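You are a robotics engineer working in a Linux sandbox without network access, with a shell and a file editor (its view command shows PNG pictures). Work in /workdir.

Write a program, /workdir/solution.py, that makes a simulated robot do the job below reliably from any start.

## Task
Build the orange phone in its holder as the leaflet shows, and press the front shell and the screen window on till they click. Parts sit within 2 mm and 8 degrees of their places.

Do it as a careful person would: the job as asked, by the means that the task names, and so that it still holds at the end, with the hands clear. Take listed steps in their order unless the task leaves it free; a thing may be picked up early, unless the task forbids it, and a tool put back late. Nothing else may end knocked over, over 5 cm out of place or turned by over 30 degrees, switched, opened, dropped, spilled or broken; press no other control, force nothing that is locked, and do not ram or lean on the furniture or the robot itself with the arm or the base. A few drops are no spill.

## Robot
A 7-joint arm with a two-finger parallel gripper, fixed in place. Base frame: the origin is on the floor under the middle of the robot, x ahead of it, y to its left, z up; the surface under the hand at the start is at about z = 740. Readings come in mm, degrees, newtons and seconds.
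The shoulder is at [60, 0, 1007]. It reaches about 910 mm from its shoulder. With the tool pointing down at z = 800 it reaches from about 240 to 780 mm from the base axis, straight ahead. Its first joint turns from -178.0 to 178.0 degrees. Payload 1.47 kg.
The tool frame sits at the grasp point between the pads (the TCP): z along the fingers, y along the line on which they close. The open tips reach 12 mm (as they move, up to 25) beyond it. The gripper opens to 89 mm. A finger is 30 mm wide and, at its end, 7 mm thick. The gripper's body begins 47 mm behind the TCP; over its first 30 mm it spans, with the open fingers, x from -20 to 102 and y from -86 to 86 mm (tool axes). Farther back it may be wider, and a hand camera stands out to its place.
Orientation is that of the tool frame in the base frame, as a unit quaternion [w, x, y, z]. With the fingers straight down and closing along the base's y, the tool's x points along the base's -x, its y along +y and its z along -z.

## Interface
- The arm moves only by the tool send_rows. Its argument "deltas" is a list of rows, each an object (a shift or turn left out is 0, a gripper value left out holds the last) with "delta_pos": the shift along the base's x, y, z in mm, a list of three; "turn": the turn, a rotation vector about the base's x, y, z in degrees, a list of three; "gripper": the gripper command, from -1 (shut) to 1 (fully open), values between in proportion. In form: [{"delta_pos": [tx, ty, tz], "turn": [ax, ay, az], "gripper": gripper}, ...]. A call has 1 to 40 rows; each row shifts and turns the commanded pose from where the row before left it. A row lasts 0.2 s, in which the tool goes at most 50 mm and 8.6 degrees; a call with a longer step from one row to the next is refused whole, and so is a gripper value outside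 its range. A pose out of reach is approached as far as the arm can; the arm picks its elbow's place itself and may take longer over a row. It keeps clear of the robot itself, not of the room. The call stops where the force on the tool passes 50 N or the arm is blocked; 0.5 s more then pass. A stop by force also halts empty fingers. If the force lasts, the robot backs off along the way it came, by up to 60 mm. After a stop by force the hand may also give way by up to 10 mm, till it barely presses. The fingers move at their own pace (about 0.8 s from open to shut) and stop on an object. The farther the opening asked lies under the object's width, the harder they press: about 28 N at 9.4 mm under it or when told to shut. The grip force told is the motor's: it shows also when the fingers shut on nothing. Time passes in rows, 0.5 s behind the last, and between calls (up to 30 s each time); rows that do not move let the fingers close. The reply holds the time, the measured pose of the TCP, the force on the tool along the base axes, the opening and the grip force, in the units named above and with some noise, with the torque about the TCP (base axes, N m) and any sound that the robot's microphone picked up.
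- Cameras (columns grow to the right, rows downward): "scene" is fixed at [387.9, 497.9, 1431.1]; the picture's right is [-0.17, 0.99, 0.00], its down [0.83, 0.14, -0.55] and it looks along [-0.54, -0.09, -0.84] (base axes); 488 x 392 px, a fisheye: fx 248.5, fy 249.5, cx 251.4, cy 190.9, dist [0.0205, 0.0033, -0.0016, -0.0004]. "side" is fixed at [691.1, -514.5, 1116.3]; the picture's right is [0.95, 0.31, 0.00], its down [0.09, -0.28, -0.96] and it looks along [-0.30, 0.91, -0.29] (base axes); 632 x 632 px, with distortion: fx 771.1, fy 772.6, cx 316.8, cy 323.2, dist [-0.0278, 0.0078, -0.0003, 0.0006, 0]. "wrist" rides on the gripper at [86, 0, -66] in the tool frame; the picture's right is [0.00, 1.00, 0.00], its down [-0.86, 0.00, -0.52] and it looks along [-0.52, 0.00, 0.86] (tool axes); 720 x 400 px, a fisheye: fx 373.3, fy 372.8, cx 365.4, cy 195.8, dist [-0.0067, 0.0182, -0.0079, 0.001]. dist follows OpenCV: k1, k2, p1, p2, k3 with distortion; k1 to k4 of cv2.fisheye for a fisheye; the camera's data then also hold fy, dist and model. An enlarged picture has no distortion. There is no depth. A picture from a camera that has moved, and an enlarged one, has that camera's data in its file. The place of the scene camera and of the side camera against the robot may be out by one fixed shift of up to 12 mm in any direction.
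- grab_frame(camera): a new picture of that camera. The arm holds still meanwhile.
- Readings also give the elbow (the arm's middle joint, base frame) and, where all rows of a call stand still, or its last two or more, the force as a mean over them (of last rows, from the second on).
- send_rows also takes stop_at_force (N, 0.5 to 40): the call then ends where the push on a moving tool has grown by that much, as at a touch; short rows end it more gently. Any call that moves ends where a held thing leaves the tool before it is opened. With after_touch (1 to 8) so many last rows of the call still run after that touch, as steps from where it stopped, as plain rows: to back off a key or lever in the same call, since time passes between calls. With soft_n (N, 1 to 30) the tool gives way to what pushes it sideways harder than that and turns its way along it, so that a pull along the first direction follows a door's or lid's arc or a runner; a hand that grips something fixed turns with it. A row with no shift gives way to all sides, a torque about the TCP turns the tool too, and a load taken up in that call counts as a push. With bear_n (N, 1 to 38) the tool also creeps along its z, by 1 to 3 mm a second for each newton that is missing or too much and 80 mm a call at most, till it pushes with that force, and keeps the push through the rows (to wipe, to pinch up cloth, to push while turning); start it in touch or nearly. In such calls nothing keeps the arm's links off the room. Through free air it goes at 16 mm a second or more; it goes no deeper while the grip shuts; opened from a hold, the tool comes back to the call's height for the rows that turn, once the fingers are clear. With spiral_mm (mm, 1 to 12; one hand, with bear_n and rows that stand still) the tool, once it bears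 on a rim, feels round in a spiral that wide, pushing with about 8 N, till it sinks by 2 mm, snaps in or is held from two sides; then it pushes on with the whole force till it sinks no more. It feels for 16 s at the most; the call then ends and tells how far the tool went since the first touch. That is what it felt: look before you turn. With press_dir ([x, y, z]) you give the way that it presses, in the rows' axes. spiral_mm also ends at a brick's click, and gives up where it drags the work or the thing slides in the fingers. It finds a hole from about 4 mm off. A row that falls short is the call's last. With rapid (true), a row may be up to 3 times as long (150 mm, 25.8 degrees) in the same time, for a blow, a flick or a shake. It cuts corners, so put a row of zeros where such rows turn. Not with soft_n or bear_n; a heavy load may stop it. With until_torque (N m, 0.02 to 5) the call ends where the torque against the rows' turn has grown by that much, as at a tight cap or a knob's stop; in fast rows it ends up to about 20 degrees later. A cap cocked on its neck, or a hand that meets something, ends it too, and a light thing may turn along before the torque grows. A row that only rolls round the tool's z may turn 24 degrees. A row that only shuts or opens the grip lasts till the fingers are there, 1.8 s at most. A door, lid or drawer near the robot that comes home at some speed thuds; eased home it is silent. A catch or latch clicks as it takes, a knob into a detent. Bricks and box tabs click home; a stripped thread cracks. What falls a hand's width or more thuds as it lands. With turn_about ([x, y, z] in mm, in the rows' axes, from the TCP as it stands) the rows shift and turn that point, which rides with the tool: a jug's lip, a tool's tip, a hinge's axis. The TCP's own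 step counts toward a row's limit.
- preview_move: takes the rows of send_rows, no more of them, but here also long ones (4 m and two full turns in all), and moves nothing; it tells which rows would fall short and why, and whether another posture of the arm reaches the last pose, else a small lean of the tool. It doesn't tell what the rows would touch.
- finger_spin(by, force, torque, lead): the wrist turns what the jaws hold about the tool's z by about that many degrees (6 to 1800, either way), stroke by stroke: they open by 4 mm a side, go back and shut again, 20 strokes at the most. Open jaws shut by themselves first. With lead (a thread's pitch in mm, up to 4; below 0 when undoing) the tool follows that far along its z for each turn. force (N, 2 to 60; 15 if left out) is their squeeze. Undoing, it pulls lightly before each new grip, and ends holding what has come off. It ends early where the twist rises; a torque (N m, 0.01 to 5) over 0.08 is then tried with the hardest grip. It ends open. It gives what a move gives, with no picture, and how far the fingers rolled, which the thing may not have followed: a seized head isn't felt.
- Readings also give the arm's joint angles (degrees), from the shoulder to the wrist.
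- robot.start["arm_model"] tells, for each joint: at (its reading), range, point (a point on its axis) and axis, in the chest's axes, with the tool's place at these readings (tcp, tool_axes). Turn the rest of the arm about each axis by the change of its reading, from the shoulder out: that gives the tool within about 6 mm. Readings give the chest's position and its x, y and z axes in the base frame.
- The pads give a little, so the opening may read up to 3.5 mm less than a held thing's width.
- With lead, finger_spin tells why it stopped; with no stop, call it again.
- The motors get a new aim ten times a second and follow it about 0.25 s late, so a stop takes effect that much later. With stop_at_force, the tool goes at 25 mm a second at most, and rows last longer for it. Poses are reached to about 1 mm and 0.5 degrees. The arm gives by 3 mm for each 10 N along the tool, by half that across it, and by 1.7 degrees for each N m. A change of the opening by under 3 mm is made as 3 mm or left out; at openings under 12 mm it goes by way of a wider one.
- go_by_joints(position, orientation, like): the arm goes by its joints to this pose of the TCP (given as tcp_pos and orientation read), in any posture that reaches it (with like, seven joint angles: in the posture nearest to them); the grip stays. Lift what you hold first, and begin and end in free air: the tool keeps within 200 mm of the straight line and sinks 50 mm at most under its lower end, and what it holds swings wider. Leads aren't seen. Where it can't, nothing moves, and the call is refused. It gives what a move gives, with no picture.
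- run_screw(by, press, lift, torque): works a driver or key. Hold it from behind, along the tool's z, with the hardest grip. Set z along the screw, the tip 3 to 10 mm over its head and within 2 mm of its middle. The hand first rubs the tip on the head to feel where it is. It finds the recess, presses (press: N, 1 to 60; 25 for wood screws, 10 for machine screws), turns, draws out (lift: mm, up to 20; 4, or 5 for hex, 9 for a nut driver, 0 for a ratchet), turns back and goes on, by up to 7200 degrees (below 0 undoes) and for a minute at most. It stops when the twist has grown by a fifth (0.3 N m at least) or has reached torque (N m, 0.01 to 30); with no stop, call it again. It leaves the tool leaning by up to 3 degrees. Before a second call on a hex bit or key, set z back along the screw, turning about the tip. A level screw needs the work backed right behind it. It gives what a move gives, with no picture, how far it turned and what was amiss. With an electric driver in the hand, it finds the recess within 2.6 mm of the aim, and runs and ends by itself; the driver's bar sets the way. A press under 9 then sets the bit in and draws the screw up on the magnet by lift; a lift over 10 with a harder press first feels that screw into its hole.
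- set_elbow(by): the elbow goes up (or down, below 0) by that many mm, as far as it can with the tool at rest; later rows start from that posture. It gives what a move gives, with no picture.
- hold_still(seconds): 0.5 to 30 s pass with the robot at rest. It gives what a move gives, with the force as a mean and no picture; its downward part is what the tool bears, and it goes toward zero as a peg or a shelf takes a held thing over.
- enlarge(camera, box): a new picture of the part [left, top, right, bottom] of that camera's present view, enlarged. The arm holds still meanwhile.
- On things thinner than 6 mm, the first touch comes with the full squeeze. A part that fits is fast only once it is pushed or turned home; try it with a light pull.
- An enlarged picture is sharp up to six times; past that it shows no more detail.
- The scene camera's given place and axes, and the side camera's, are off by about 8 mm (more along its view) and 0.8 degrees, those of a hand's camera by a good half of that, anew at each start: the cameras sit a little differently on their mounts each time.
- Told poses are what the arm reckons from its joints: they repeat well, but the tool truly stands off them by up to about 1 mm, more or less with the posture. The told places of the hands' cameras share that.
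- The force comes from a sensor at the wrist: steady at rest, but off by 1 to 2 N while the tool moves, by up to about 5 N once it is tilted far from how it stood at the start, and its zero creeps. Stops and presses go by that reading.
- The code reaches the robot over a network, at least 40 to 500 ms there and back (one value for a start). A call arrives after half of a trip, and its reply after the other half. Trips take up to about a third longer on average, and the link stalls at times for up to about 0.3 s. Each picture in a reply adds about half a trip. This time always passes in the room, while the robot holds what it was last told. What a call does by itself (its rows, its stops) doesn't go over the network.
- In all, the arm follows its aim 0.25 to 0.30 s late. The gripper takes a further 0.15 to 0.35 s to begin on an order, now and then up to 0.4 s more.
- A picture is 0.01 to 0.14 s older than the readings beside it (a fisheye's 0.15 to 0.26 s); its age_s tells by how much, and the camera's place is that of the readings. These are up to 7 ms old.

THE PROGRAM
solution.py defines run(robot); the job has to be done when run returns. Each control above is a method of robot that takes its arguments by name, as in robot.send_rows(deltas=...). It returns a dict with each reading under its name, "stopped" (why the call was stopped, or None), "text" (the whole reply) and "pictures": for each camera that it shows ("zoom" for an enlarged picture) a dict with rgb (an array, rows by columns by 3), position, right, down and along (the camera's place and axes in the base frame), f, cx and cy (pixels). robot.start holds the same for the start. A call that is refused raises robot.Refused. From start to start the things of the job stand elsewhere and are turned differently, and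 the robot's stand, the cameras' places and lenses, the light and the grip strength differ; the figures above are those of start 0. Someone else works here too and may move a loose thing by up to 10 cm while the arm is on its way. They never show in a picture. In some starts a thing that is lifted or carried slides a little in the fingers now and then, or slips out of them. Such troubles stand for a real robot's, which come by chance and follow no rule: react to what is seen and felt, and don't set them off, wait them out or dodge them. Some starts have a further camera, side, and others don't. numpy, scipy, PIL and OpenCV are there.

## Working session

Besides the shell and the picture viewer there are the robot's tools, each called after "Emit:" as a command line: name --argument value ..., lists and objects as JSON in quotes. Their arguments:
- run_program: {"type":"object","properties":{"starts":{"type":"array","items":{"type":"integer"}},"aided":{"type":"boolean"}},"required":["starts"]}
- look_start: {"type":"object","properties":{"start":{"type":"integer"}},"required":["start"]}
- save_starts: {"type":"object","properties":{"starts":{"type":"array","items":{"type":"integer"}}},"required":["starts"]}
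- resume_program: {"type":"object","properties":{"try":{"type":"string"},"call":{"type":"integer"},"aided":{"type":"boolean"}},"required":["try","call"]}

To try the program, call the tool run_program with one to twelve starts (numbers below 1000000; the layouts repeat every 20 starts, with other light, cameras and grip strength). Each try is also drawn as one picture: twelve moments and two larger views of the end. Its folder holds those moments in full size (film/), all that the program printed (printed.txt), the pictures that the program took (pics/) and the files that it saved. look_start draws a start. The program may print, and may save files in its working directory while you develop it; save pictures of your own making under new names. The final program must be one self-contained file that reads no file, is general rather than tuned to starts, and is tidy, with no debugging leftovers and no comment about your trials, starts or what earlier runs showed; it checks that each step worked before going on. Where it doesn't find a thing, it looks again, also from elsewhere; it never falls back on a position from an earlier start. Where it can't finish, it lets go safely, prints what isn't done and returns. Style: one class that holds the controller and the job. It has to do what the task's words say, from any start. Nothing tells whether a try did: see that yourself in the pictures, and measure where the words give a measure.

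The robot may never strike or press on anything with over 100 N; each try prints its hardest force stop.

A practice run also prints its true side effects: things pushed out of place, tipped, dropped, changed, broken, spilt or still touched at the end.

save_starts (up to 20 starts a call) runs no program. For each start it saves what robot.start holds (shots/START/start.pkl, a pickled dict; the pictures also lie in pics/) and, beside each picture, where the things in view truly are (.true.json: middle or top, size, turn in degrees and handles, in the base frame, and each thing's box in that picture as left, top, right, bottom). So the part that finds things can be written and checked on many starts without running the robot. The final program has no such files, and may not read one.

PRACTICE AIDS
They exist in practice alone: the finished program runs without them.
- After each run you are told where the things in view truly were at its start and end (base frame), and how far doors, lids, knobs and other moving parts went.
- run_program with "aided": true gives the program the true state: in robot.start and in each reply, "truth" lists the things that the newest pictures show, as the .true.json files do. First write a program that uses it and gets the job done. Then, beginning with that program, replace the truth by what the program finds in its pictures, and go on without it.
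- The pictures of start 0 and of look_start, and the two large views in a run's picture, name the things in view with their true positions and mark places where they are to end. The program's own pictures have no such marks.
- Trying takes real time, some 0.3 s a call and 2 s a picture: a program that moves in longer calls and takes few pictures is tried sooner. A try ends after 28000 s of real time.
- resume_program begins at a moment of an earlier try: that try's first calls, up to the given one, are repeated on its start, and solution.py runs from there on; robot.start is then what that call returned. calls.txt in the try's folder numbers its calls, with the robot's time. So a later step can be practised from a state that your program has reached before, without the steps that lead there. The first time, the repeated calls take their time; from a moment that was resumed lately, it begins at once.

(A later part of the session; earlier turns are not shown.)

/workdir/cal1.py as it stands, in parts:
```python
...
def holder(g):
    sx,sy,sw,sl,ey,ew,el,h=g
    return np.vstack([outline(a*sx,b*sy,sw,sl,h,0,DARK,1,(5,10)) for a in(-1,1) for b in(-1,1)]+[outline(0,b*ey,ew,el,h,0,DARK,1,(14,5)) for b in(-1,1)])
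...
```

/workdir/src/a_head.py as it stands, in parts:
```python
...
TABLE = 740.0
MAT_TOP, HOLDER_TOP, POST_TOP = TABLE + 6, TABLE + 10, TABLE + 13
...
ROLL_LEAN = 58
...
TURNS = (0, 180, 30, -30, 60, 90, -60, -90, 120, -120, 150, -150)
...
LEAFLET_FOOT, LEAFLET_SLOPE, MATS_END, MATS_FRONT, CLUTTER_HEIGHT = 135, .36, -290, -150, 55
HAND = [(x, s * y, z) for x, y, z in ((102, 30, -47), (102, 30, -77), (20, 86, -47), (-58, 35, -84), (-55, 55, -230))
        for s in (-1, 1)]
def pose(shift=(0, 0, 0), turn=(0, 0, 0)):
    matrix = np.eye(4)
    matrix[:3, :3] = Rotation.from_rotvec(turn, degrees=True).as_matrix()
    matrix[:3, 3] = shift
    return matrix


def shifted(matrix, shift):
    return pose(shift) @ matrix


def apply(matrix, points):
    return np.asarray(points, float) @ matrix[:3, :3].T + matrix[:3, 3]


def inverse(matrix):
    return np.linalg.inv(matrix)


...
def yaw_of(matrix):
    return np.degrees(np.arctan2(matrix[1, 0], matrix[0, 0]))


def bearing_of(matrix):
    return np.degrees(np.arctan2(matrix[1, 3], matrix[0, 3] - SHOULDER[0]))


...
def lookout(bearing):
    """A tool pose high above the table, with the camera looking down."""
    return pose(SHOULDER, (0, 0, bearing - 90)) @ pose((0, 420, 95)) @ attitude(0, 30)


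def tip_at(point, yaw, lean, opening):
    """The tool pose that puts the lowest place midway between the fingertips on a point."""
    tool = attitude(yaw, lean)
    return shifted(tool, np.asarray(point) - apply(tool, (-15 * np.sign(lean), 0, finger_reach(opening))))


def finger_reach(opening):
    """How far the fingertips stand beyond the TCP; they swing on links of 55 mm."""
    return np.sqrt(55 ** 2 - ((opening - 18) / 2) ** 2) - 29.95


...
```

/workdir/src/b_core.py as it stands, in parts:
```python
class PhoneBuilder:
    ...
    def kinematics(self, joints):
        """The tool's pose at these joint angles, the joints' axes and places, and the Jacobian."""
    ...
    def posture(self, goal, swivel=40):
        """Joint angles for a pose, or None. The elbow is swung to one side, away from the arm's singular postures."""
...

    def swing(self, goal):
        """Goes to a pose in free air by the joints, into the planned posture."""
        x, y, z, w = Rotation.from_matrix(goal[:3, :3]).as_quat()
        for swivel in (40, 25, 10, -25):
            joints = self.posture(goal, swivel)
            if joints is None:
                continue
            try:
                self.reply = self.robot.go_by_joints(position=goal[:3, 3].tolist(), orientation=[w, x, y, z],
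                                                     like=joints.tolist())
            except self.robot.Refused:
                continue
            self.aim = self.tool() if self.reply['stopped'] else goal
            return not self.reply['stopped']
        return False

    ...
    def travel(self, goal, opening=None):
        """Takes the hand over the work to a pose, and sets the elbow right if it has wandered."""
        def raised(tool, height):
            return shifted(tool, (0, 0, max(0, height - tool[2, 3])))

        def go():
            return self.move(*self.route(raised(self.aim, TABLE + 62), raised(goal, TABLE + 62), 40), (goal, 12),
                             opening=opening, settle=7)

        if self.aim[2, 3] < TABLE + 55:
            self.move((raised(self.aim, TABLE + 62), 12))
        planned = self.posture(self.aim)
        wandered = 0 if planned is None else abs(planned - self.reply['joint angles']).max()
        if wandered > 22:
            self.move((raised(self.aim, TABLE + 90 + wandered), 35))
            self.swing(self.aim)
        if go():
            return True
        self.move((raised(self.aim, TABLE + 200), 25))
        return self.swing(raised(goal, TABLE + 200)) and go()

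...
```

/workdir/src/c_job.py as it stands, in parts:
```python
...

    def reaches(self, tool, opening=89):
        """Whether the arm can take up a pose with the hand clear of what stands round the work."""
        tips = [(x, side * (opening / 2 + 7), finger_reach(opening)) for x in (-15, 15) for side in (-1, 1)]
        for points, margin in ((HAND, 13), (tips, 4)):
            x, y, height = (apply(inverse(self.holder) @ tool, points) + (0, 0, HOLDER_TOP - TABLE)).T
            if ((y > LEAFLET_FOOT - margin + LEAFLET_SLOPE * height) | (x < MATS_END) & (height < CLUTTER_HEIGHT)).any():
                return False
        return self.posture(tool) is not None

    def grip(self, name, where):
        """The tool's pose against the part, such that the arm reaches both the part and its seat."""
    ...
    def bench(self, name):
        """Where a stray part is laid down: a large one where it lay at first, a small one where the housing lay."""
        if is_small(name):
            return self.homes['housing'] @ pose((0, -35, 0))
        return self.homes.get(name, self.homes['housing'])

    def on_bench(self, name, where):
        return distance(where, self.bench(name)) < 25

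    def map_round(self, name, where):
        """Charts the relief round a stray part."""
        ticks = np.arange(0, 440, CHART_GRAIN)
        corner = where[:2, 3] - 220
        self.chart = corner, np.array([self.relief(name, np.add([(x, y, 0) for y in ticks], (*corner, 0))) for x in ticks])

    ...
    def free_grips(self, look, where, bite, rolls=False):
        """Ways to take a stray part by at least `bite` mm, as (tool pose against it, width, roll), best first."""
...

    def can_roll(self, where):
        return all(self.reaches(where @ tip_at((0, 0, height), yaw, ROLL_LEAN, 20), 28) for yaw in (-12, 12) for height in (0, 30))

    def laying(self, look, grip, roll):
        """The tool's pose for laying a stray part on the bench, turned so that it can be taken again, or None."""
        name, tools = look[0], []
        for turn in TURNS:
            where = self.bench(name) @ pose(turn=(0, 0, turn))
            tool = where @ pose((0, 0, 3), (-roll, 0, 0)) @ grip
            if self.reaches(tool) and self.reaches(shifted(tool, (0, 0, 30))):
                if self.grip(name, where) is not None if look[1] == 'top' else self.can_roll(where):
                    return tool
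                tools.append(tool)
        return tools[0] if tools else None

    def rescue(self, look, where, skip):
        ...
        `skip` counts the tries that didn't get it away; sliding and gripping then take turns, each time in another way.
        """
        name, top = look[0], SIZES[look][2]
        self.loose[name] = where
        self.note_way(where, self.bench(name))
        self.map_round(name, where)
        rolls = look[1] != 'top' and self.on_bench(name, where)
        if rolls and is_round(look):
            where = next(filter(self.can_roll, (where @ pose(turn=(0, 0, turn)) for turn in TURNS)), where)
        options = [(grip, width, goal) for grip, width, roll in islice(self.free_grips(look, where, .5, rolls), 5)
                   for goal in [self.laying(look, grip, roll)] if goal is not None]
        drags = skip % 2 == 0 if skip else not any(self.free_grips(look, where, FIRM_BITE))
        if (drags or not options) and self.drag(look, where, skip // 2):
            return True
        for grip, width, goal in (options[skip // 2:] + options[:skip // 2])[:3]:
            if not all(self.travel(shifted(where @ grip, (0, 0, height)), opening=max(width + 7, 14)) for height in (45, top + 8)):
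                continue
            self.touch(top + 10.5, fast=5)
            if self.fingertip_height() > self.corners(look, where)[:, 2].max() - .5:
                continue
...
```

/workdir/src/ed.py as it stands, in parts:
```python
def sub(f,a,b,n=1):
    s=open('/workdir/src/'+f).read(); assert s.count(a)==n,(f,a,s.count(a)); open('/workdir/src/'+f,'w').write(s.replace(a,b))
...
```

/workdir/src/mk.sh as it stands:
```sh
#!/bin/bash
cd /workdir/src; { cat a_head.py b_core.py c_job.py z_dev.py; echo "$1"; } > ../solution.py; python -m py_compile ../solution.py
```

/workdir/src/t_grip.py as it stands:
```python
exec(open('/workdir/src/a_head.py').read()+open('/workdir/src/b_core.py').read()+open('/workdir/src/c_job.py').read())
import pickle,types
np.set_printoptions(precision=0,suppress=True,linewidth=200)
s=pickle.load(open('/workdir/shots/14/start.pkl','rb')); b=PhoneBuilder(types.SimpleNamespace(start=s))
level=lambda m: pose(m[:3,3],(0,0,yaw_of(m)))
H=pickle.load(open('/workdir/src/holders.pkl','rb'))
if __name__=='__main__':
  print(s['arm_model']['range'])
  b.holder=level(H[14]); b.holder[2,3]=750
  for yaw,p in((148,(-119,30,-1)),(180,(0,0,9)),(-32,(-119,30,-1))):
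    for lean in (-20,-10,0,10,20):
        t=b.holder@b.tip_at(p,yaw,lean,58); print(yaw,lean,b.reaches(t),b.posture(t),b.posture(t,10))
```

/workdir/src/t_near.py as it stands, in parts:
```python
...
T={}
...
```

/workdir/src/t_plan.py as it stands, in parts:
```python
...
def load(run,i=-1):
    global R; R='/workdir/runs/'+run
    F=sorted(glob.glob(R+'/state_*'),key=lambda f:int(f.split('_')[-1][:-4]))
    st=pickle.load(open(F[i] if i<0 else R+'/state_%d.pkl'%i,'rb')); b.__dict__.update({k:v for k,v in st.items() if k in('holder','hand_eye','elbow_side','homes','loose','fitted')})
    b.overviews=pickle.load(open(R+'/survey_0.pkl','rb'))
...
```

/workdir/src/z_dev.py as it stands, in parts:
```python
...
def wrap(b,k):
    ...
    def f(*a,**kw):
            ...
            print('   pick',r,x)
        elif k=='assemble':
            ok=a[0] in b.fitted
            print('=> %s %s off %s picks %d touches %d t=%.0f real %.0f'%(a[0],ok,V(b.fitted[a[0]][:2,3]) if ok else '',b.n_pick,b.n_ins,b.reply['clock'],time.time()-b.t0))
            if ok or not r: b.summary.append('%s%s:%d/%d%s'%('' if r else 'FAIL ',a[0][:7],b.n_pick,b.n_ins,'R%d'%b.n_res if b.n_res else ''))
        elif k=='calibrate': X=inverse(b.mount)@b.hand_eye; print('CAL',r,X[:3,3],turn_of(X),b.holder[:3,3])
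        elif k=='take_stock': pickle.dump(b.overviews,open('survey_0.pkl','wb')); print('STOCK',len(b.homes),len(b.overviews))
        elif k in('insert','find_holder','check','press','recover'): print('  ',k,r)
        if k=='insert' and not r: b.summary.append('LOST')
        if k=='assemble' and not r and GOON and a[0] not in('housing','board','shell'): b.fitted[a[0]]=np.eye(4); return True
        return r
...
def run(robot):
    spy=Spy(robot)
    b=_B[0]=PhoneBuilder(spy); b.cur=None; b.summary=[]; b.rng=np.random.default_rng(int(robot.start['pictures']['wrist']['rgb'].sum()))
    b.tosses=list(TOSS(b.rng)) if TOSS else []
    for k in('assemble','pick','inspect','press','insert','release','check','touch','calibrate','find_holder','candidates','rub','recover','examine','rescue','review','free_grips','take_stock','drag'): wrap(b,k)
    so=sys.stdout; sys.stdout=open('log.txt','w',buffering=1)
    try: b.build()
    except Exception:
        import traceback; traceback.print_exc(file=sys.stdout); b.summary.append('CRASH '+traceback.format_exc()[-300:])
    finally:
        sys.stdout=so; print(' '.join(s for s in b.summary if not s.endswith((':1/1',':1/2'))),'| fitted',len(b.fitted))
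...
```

```bash
cd /workdir/src && cat t_plan.py ed.py; grep -n "state\|RECOVER\|^=>" ../runs/032_start1108/log.txt | head -20
```

```text
exec(open('/workdir/src/t_grip.py').read().split("if __name__")[0])
import time,glob
np.set_printoptions(precision=1,suppress=True)
def load(run,i=-1):
    global R; R='/workdir/runs/'+run
    F=sorted(glob.glob(R+'/state_*'),key=lambda f:int(f.split('_')[-1][:-4]))
    st=pickle.load(open(F[i] if i<0 else R+'/state_%d.pkl'%i,'rb')); b.__dict__.update({k:v for k,v in st.items() if k in('holder','hand_eye','elbow_side','homes','loose','fitted')})
    b.overviews=pickle.load(open(R+'/survey_0.pkl','rb'))
def rec(k,name,p):
    f=pickle.load(open(R+'/fit%04d.pkl'%k,'rb')); v=f['view']; v['image']=cv2.imread(R+'/img%04d.jpg'%v['id'])[:,:,::-1].astype(np.float32)
    g=b.resting(name,b.holder@pose(p),v['camera'][:3,3]); s,look,w=recognise(v,name,g,f['solids'],3.5); W=inverse(b.holder)@w
    print('rec',k,'%.2f'%s,look,W[:3,3],turn_of(W)); return look,w
def t(look,w):
    t=time.time(); b.map_round(look[0],w); f=[(round(yaw_of(g)-90),round(np.degrees(np.arccos(-g[2,2])))) for g,_,_ in islice(b.free_grips(look,w,FIRM_BITE),3)]
    S=list(islice(b.slides(look,w),2)); print(look,(inverse(b.holder)@w)[:3,3],'firm',f,'weak',any(b.free_grips(look,w,.5)),[((inverse(b.holder)@s[-1])[:3,3].round().tolist(),turn_of(inverse(b.holder)@s[-1]).round().tolist()) for s in S],'%.0fs'%(time.time()-t),flush=True)
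if __name__=='__main__':
    load('029_start1070'); t(*rec(236,'window',(-9.8,17,16)))
    for p,y in(((-2.5,27,17),7),((1,10,17),6),((-23,14,17),7),((-40,0,10),0)): t(('window','top'),b.holder@pose(p,(0,0,y)))
    load('029_start1063'); t(*rec(75,'ringer',(-114,-7,0)))

    load('030_start1073',251); t(('board','top'),b.holder@pose((49.6,20.4,-1.3),(0,20.1,0)))
    load('030_start1074',275); t(('board','top'),b.holder@pose((66.5,15.2,.5),(0,-26.2,0)))
    load('030_start1079'); t(('earphone connector','back'),b.holder@pose((75.6,78.9,-10.3),(0,0,61)))
    t(('earpiece','back'),b.holder@pose((13,-19,11.4),(0,0,0)))
    b.fitted={'housing':np.eye(4)}
    for n,p,r in (('cell',(50,0,-1),(0,25,0)),('screen',(55,0,-3),(0,15,10)),('number pad',(68,0,-7),(0,-12,10)),('aerial',(55,0,-10),(0,0,80)),('camera',(47,0,-10),(0,0,10))): 
        w=b.settled((n,'top'),b.holder@pose(np.add(p,(0,0,8*(not is_small(n)))),r))[0]; print(turn_of(inverse(b.holder)@w)); t((n,'top'),w)
def sub(f,a,b,n=1):
    s=open('/workdir/src/'+f).read(); assert s.count(a)==n,(f,a,s.count(a)); open('/workdir/src/'+f,'w').write(s.replace(a,b))
A,B,C,Z='a_head.py','b_core.py','c_job.py','z_dev.py'
84:   state 39
148:   state 74
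160:=> housing True off [-0.35 0.45] picks 1 touches 2 t=186 real 74
162:   state 81
194:RECOVER cell
195:   state 97
721:RECOVER cell
722:   state 282
1114:=> cell False off  picks 1 touches 26 t=1102 real 766
1116:   state 408
1126:RECOVER cell
1127:   state 412
1628:=> cell False off  picks 1 touches 38 t=1582 real 1170
1630:   state 581
1681:   state 607
1693:=> cell True off [-0.49 0.16] picks 2 touches 39 t=1644 real 1221
1695:   state 613
1729:RECOVER board
1730:   state 631
1880:=> board False off  picks 1 touches 2 t=1758 real 108
```

```bash
cd /workdir/src && cat t_grip.py | head -8; cat > t_lay.py <<'E'
exec(open('/workdir/src/t_plan.py').read().split("if __name__=='__main__':\n    load")[0])
load('032_start1108',282)
print(b.holder[:3,3],yaw_of(b.holder),(inverse(b.holder)@b.homes['cell'])[:3,3])
for turn in range(-180,180,10):
    w=b.bench('cell')@pose(turn=(0,0,turn)); g=b.grip('cell',w)
    w2=b.holder@pose((101.6,92,3),(0,0,turn)); g2=b.grip('cell',w2)
    print(turn,g is not None,g2 is not None,end=' | ')
E
python t_lay.py; sed -n 1100,1135p ../runs/032_start1108/log.txt | cut -c1-170;  sed -n 1600,1640p ../runs/032_start1108/log.txt | cut -c1-170
```

```text
exec(open('/workdir/src/a_head.py').read()+open('/workdir/src/b_core.py').read()+open('/workdir/src/c_job.py').read())
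import pickle,types
np.set_printoptions(precision=0,suppress=True,linewidth=200)
s=pickle.load(open('/workdir/shots/14/start.pkl','rb')); b=PhoneBuilder(types.SimpleNamespace(start=s))
level=lambda m: pose(m[:3,3],(0,0,yaw_of(m)))
H=pickle.load(open('/workdir/src/holders.pkl','rb'))
if __name__=='__main__':
  print(s['arm_model']['range'])
[464.3 -91.  750.3] -89.84559567387636 [101.1  91.7   2.7]
-180 True True | -170 True True | -160 True True | -150 True True | -140 True True | -130 True True | -120 False False | -110 False False | -100 False False | -90 False False | -80 False False | -70 False False | -60 False False | -50 True True | -40 True True | -30 True True | -20 True True | -10 True True | 0 True True | 10 True True | 20 True True | 30 True True | 40 True True | 50 True True | 60 False False | 70 False False | 80 False False | 90 False False | 100 False False | 110 False False | 120 False False | 130 True True | 140 True True | 150 True True | 160 True True | 170 True True |    fit#496 cell/top f=1.00 d=[-0.42 0.12 -0.90] [1.66 3.65 -0.05] at [104.97 87.53 2.53] [-3.78 1.47 -60.53]
   fit#497 cell/top f=1.00 d=[-0.01 0.00 -0.01] [0.04 0.14 0.01] at [104.96 87.54 2.52] [-3.67 1.58 -60.53]
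   fit#498 cell/top f=0.97 d=[0.64 -0.69 0.88] [-6.15 -7.82 -0.75] at [104.71 87.79 3.47] [-4.42 5.30 -60.63]
   fit#499 cell/top f=1.00 d=[0.37 0.20 -0.90] [2.32 -2.59 0.05] at [104.96 87.55 2.54] [-3.68 1.73 -60.53]
   fit#500 cell/top f=1.00 d=[0.01 0.00 -0.01] [0.08 -0.10 -0.01] at [104.96 87.54 2.52] [-3.67 1.59 -60.53]
   fit#501 cell/top f=1.00 d=[-0.04 0.06 -0.24] [-10.76 -0.48 -0.03] at [104.97 87.54 2.48] [-3.42 1.42 -60.54]
   fit#502 cell/top f=1.00 d=[-0.00 -0.01 0.04] [-0.27 0.02 0.00] at [104.96 87.54 2.52] [-3.66 1.58 -60.53]
   fit#503 cell/top f=1.00 d=[0.00 -0.00 0.00] [-0.01 0.00 -0.00] at [104.96 87.54 2.52] [-3.66 1.59 -60.53]
   recognise 1.00 top [104.96 87.54 2.52][-3.66 1.59 -60.53]
      407 send t=1102.5 p=[515.3, -238.5, 851.8] F=[0.7, 0.1, -0.5] o=88.8 [40, 24, -71, 133, 81, 35, -93]  
   TRUE [104.26 87.39 5.71] yaw -61 tilt 0 [753.0, 759.0]
   fit#504 cell/top f=0.84 d=[0.17 -0.40 -0.00] [0.00 -0.00 0.42] at [104.70 87.19 2.55] [-3.65 1.60 -60.11]
   examine ('top', '[104.94 87.37 2.71][0.00 0.00 -60.54]')
   recover True
=> cell False off  picks 1 touches 26 t=1102 real 766
ASSEMBLE cell
   state 408
      409 send t=1105.9 p=[466.0, -140.3, 940.8] F=[0.6, 0.1, -0.3] o=88.8 [97, 39, -123, 148, 72, 47, -74]  
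   TRUE [104.26 87.39 5.71] yaw -61 tilt 0 [753.0, 759.0]
INSPECT cell
      411 send t=1110.0 p=[507.0, -218.6, 804.3] F=[0.6, 0.1, -0.3] o=88.8 [58, 55, -69, 135, 84, 17, -12]  
   TRUE [104.26 87.39 5.71] yaw -61 tilt 0 [753.0, 759.0]
   fit#505 cell f=0.89 d=[-0.37 0.06 -0.00] [0.00 0.00 0.20] at [104.82 87.72 2.71] [0.00 0.00 -60.34]
   fit#506 cell f=0.86 d=[-0.06 -0.01 -0.24] [0.00 0.00 -0.01] at [104.78 87.76 2.47] [0.00 0.00 -60.35]
   fit#507 cell f=0.90 d=[0.04 0.09 0.17] [1.13 0.39 -0.34] at [104.91 87.73 2.88] [1.23 -0.24 -60.68]
   inspect None
RECOVER cell
   state 412
EXAMINE [104.94 87.37 2.71][0.00 0.00 -60.54] 8
      413 send t=1114.3 p=[515.9, -193.7, 853.2] F=[0.6, -0.1, -0.5] o=88.8 [57, 33, -84, 137, 89, 41, -91]  
   TRUE [104.26 87.39 5.71] yaw -61 tilt 0 [753.0, 759.0]
   fit#508 cell/top f=1.00 d=[-0.11 0.20 -0.21] [-3.68 -0.23 -0.01] at [105.06 87.56 2.50] [-3.45 1.74 -60.53]
   fit#509 cell/top f=1.00 d=[-0.00 -0.00 0.01] [-0.09 0.00 0.00] at [105.06 87.56 2.51] [-3.53 1.79 -60.52]
   fit#510 cell/top f=1.00 d=[0.00 -0.00 0.00] [-0.00 0.00 0.00] at [105.06 87.56 2.51] [-3.53 1.79 -60.52]
   fit#511 cell/top f=1.00 d=[1.08 -0.39 -0.21] [-3.67 -0.35 3.99] at [105.06 87.56 2.50] [-3.45 1.74 -60.53]
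   fit#512 cell/top f=1.00 d=[0.00 -0.00 0.01] [-0.09 0.00 0.00] at [105.06 87.56 2.51] [-3.53 1.79 -60.52]
   fit#735 cell/top f=0.98 d=[-0.00 0.00 -0.00] [0.00 0.00 0.00] at [94.45 83.71 2.32] [-5.17 2.80 -58.99]
   fit#736 cell/top f=0.98 d=[-0.46 -0.36 -3.37] [-1.60 0.01 -2.52] at [94.46 83.71 2.33] [-5.16 2.79 -58.99]
   fit#737 cell/top f=0.98 d=[-0.00 -0.00 -0.01] [-0.02 0.01 -0.00] at [94.45 83.71 2.32] [-5.17 2.80 -58.99]
   fit#738 cell/top f=0.98 d=[0.00 -0.00 0.00] [0.00 -0.00 -0.00] at [94.45 83.71 2.32] [-5.17 2.80 -58.99]
   fit#739 cell/top f=0.98 d=[0.23 0.77 -3.30] [-1.59 -0.05 1.47] at [94.46 83.71 2.32] [-5.15 2.78 -58.99]
   fit#740 cell/top f=0.98 d=[-0.00 -0.00 -0.01] [-0.02 0.01 0.00] at [94.45 83.71 2.32] [-5.17 2.80 -58.99]
   fit#741 cell/top f=0.98 d=[-0.00 0.00 -0.00] [0.00 0.00 0.00] at [94.45 83.71 2.32] [-5.17 2.80 -58.99]
   fit#742 cell/top f=0.72 d=[1.09 0.09 -0.43] [-2.52 -8.44 -1.33] at [94.52 84.30 4.97] [7.56 4.41 -58.45]
   fit#743 cell/top f=0.78 d=[0.43 -0.47 -2.22] [-6.29 -3.06 -0.62] at [94.34 84.01 2.69] [0.24 4.87 -58.86]
   fit#744 cell/top f=0.97 d=[0.33 -0.04 -0.37] [-3.38 -4.11 -0.34] at [94.45 83.73 2.30] [-4.96 2.86 -58.99]
   fit#745 cell/top f=0.96 d=[0.29 0.76 -1.96] [3.94 -0.57 1.47] at [94.33 83.57 3.60] [-6.93 3.30 -58.91]
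   fit#746 cell/top f=0.98 d=[-0.07 0.34 -1.23] [1.61 0.40 -0.02] at [94.45 83.71 2.34] [-5.26 2.83 -58.99]
   fit#747 cell/top f=0.98 d=[-0.00 0.00 -0.02] [0.08 0.01 -0.00] at [94.45 83.71 2.32] [-5.17 2.80 -58.99]
   fit#748 cell/top f=0.97 d=[0.23 0.36 -3.42] [-8.49 0.05 1.47] at [94.46 83.72 2.28] [-4.83 2.59 -59.00]
   fit#749 cell/top f=0.98 d=[0.00 -0.01 0.04] [-0.36 0.01 0.00] at [94.45 83.71 2.31] [-5.15 2.79 -58.99]
   fit#750 cell/top f=0.98 d=[-0.00 -0.00 0.00] [-0.02 -0.00 -0.00] at [94.45 83.71 2.32] [-5.17 2.80 -58.99]
   fit#751 cell/top f=0.76 d=[-1.57 0.31 -1.62] [-2.70 13.52 0.70] at [95.12 83.52 3.73] [2.69 -4.16 -58.76]
   fit#752 cell/top f=0.97 d=[-0.57 -0.56 -1.42] [-9.35 2.00 -0.13] at [94.47 83.72 2.26] [-4.79 2.46 -59.00]
   fit#753 cell/top f=0.98 d=[-0.01 -0.02 0.06] [-0.45 0.09 0.01] at [94.46 83.71 2.31] [-5.15 2.78 -58.99]
   fit#754 cell/top f=0.91 d=[0.30 0.99 -2.49] [2.45 2.48 1.53] at [94.68 83.41 3.11] [-8.60 -0.68 -58.68]
   fit#755 cell/top f=0.98 d=[-0.43 0.05 -0.74] [1.16 4.35 -0.03] at [94.46 83.70 2.33] [-5.31 2.67 -58.98]
   fit#756 cell/top f=0.98 d=[-0.01 0.00 -0.01] [0.06 0.16 0.00] at [94.45 83.71 2.32] [-5.17 2.79 -58.99]
   recognise 0.98 top [94.45 83.71 2.32][-5.17 2.80 -58.99]
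      580 send t=1582.1 p=[516.8, -238.7, 855.9] F=[1.1, 0.0, -0.6] o=88.8 [44, 31, -78, 133, 85, 42, -94]  
   TRUE [93.25 84.42 5.71] yaw -59 tilt 0 [753.0, 759.0]
   fit#757 cell/top f=0.74 d=[0.07 0.53 -0.00] [0.00 -0.00 0.46] at [94.95 83.92 2.27] [-5.16 2.82 -58.53]
   examine ('top', '[94.36 83.77 0.07][-5.17 2.80 -58.99]')
   recover True
=> cell False off  picks 1 touches 38 t=1582 real 1170
ASSEMBLE cell
   state 581
      582 send t=1585.5 p=[464.2, -135.3, 940.8] F=[0.8, -0.2, -0.5] o=88.8 [94, 44, -121, 149, 75, 52, -75]  
   TRUE [93.25 84.42 5.71] yaw -59 tilt 0 [753.0, 759.0]
INSPECT cell
      584 send t=1589.7 p=[505.4, -210.4, 804.4] F=[1.1, 0.0, -0.5] o=88.8 [61, 60, -75, 135, 84, 30, -12]  
   TRUE [93.25 84.42 5.71] yaw -59 tilt 0 [753.0, 759.0]
   fit#758 cell f=0.59 d=[-0.15 -0.08 -0.00] [0.00 0.00 0.14] at [94.21 83.86 2.71] [0.00 0.00 -58.90]
   fit#759 cell f=0.77 d=[0.16 0.34 0.68] [0.00 0.00 -0.16] at [94.59 83.90 3.39] [0.00 0.00 -59.05]
   fit#760 cell f=0.77 d=[-0.00 0.00 0.04] [0.09 0.22 -0.04] at [94.59 83.90 3.43] [0.20 0.15 -59.09]
      586 send t=1592.8 p=[547.8, -184.9, 805.5] F=[1.1, -0.1, -0.5] o=88.8 [62, 64, -75, 129, 78, 32, -2]  
   TRUE [93.25 84.42 5.71] yaw -59 tilt 0 [753.0, 759.0]
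```

```bash
cd /workdir/src && for f in a_head b_core c_job z_dev; do cp $f.py $f.032; done; cat > /tmp/e.py <<'E'
from ed import *
sub(C,'''    def can_roll(self, where):
        return all(self.reaches(where @ tip_at((0, 0, height), yaw, ROLL_LEAN, 20), 28) for yaw in (-12, 12) for height in (0, 30))

    def laying(self, look, grip, roll):
        """The tool's pose for laying a stray part on the bench, turned so that it can be taken again, or None."""
        name, tools = look[0], []
        for turn in TURNS:
            where = self.bench(name) @ pose(turn=(0, 0, turn))
            tool = where @ pose((0, 0, 3), (-roll, 0, 0)) @ grip
            if self.reaches(tool) and self.reaches(shifted(tool, (0, 0, 30))):
                if self.grip(name, where) is not None if look[1] == 'top' else self.can_roll(where):
                    return tool
                tools.append(tool)
        return tools[0] if tools else None
''','''    def handy(self, look, where):
        """Whether a part that lies about like this can be taken to its seat or, if it isn't top up, rolled over."""
        places = [where @ pose(turn=(0, 0, yaw)) for yaw in (-12, 12)]
        if look[1] == 'top':
            return all(self.grip(look[0], place) is not None for place in places)
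        return all(self.reaches(place @ tip_at((0, 0, height), 0, ROLL_LEAN, 20), 28) for place in places for height in (0, 30))

    def laying(self, look, grip, roll, any_way):
        """The tool's pose for laying a stray part on the bench so that it is handy, or else in `any_way`, or None."""
        tools = []
        for turn in TURNS:
            where = self.bench(look[0]) @ pose(turn=(0, 0, turn))
            tool = where @ pose((0, 0, 3), (-roll, 0, 0)) @ grip
            if self.reaches(tool) and self.reaches(shifted(tool, (0, 0, 30))):
                if self.handy(look, where):
                    return tool
                tools.append(tool)
        return tools[0] if tools and any_way else None
''')
sub(C,'''            where = next(filter(self.can_roll, (where @ pose(turn=(0, 0, turn)) for turn in TURNS)), where)
        options = [(grip, width, goal) for grip, width, roll in islice(self.free_grips(look, where, .5, rolls), 5)
                   for goal in [self.laying(look, grip, roll)] if goal is not None]
''','''            where = next((place for turn in TURNS for place in [where @ pose(turn=(0, 0, turn))] if self.handy(look, place)), where)
        any_way = rolls or not self.on_bench(name, where)
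        options = list(islice(((grip, width, goal) for grip, width, roll in islice(self.free_grips(look, where, .5, rolls), 20)
                               for goal in [self.laying(look, grip, roll, any_way)] if goal is not None), 5))
''')
sub(C,'''    def reaches(self, tool, opening=89):
        """Whether the arm can take up a pose with the hand clear of what stands round the work."""
        tips = [(x, side * (opening / 2 + 7), finger_reach(opening)) for x in (-15, 15) for side in (-1, 1)]
        for points, margin in ((HAND, 13), (tips, 4)):
            x, y, height = (apply(inverse(self.holder) @ tool, points) + (0, 0, HOLDER_TOP - TABLE)).T
            if ((y > LEAFLET_FOOT - margin + LEAFLET_SLOPE * height) | (x < MATS_END) & (height < CLUTTER_HEIGHT)).any():
                return False
        return self.posture(tool) is not None

''','')
sub(B,'''    def swing(self, goal):
''','''    def clear(self, tool, opening=89, lowest=-np.inf):
        """Whether the hand is clear of what stands round the work, and at least `lowest` above the table."""
        tips = [(x, side * (opening / 2 + 7), finger_reach(opening)) for x in (-15, 15) for side in (-1, 1)]
        for points, margin in ((HAND, 13), (tips, 4)):
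            x, y, height = (apply(inverse(self.holder) @ tool, points) + (0, 0, HOLDER_TOP - TABLE)).T
            floor = np.where(x < MATS_END, CLUTTER_HEIGHT, lowest)
            if ((y > LEAFLET_FOOT - margin + LEAFLET_SLOPE * height) | (height < floor)).any():
                return False
        return True

    def reaches(self, tool, opening=89):
        return self.clear(tool, opening) and self.posture(tool) is not None

    def swing(self, goal):
''')
sub(B,'''            if joints is None:
                continue
            try:
''','''            if joints is None:
                continue
            sweep = (self.kinematics(between)[0] for between in np.linspace(self.reply['joint angles'], joints, 14)[1:])
            if self.holder is not None and not all(self.clear(tool, lowest=35) for tool in sweep):
                continue
            try:
''')
E
PYTHONPATH=. python /tmp/e.py; cat >> t_lay.py <<'E'
w=b.holder@pose((101.6,92,2.7),(0,0,-60)); look=('cell','top'); b.map_round('cell',w); print()
for g,wd,r in islice(b.free_grips(look,w,.5),8):
    t0=time.time(); T=b.laying(look,g,r,False); print(round(yaw_of(g)-90),wd,None if T is None else yaw_of(inverse(b.holder)@T@inverse(g)),'%.1f'%(time.time()-t0))
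load('032_start1115')
J=np.array([8,88,85,46,124,-95,-104.]); T=b.kinematics(J)[0]; print(T[:3,3])
for name,goal in (('same',shifted(T,(0,0,100))),('high',shifted(T,(0,0,200))),('look',lookout(bearing_of(T))),('lookh',lookout(bearing_of(b.holder)))):
  for sw in (40,25,10,-25):
    P=b.posture(goal,sw)
    if P is None: print(name,sw,None); continue
    S=[b.kinematics(j)[0] for j in np.linspace(J,P,14)]
    print(name,sw,P,''.join('.X'[not b.clear(s,lowest=35)] for s in S),(inverse(b.holder)@S[6])[:3,3])
E
python t_lay.py | tail -n +3
```

```text
90 55.7 None 0.0
90 55.7 -30.462215905905342 0.0
0 37.7 -0.46221590639466376 0.0
90 55.7 None 0.0
90 55.7 -30.462215905905342 0.0
90 55.7 None 0.0
-90 55.70000000000001 -30.462215905905342 0.0
75 63.55954652466614 -30.46221590590535 0.0
[451.3 307.2 801.2]
same 40 [-23.8  44.2  67.3  98.2 -13.8  77.3  67.8] .XXXXXXXXXXX.. [-27.6 323.9 271.1]
same 25 [-13.3  33.1  50.7  98.6   0.1  75.8  57.5] .XXXXXXXXXXX.. [-58.5 325.1 259.3]
same 10 [ 7.6 25.3 24.  98.2 14.  77.4 47.4] .XXXXXXXXXXXX. [-114.8  330.3  214.3]
same -25 [ 67.4  33.3 -50.4  95.6  43.   90.7  27.4] .XXXXXXXXXXXX. [-225.   306.3   24.9]
high 40 [-25.5  41.6  75.3  88.1 -11.8  90.5  71.6] .XXXXXXXXXX... [-15.8 331.  346. ]
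high 25 [-16.9  30.   57.8  88.3   1.3  89.4  61.7] .XXXXXXXXXXX.. [-40.4 333.6 337.5]
high 10 [ 4.1 21.4 28.6 87.9 14.  91.  52. ] .XXXXXXXXXXX.. [-98.  346.2 291.1]
high -25 [ 69.5  30.1 -57.3  85.3  41.7 103.8  32.5] .XXXXXXXXXXX.. [-220.   340.9   81.7]
look 40 [-63.8  64.1 134.6 131.5 -61.8  79.2  45.3] .XXXXX........ [  6.  252.9 475.7]
look 25 [-91.3  45.  143.4 134.5 -39.6  58.1  30.1] ..XX.......... [116.5 162.2 537.7]
look 10 [-120.1   35.8  162.8  136.5  -16.7   48.7   12.8] .............. [178.7  55.  610.1]
look -25 None
lookh 40 [-84.7  64.1 134.6 131.5 -61.8  79.2  45.3] .XXXX......... [123.4 200.2 475.7]
lookh 25 [-112.1   45.   143.4  134.5  -39.6   58.1   30.1] .............. [217.1  92.3 537.7]
lookh 10 [-140.9   35.8  162.8  136.5  -16.7   48.7   12.8] .............. [260.6 -23.8 610.1]
lookh -25 None
```

```bash
cd /workdir/src && cat > /tmp/e.py <<'E'
from ed import *
sub(B,'''            self.swing(self.aim)
''','''            if not self.swing(self.aim):
                self.swing(lookout(bearing_of(self.holder)))
''')
sub(Z,"'take_stock','drag'): wrap(b,k)","'take_stock','drag','swing'): wrap(b,k)")
sub(Z,"        if k=='insert' and not r:","        if k=='swing' and not r: print('   NOSWING',b.reply['joint angles']); b.summary.append('noswing')\n        if k=='insert' and not r:")
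E
PYTHONPATH=. python /tmp/e.py; ./mk.sh "GOON=False"
```

```text
(no output)
```

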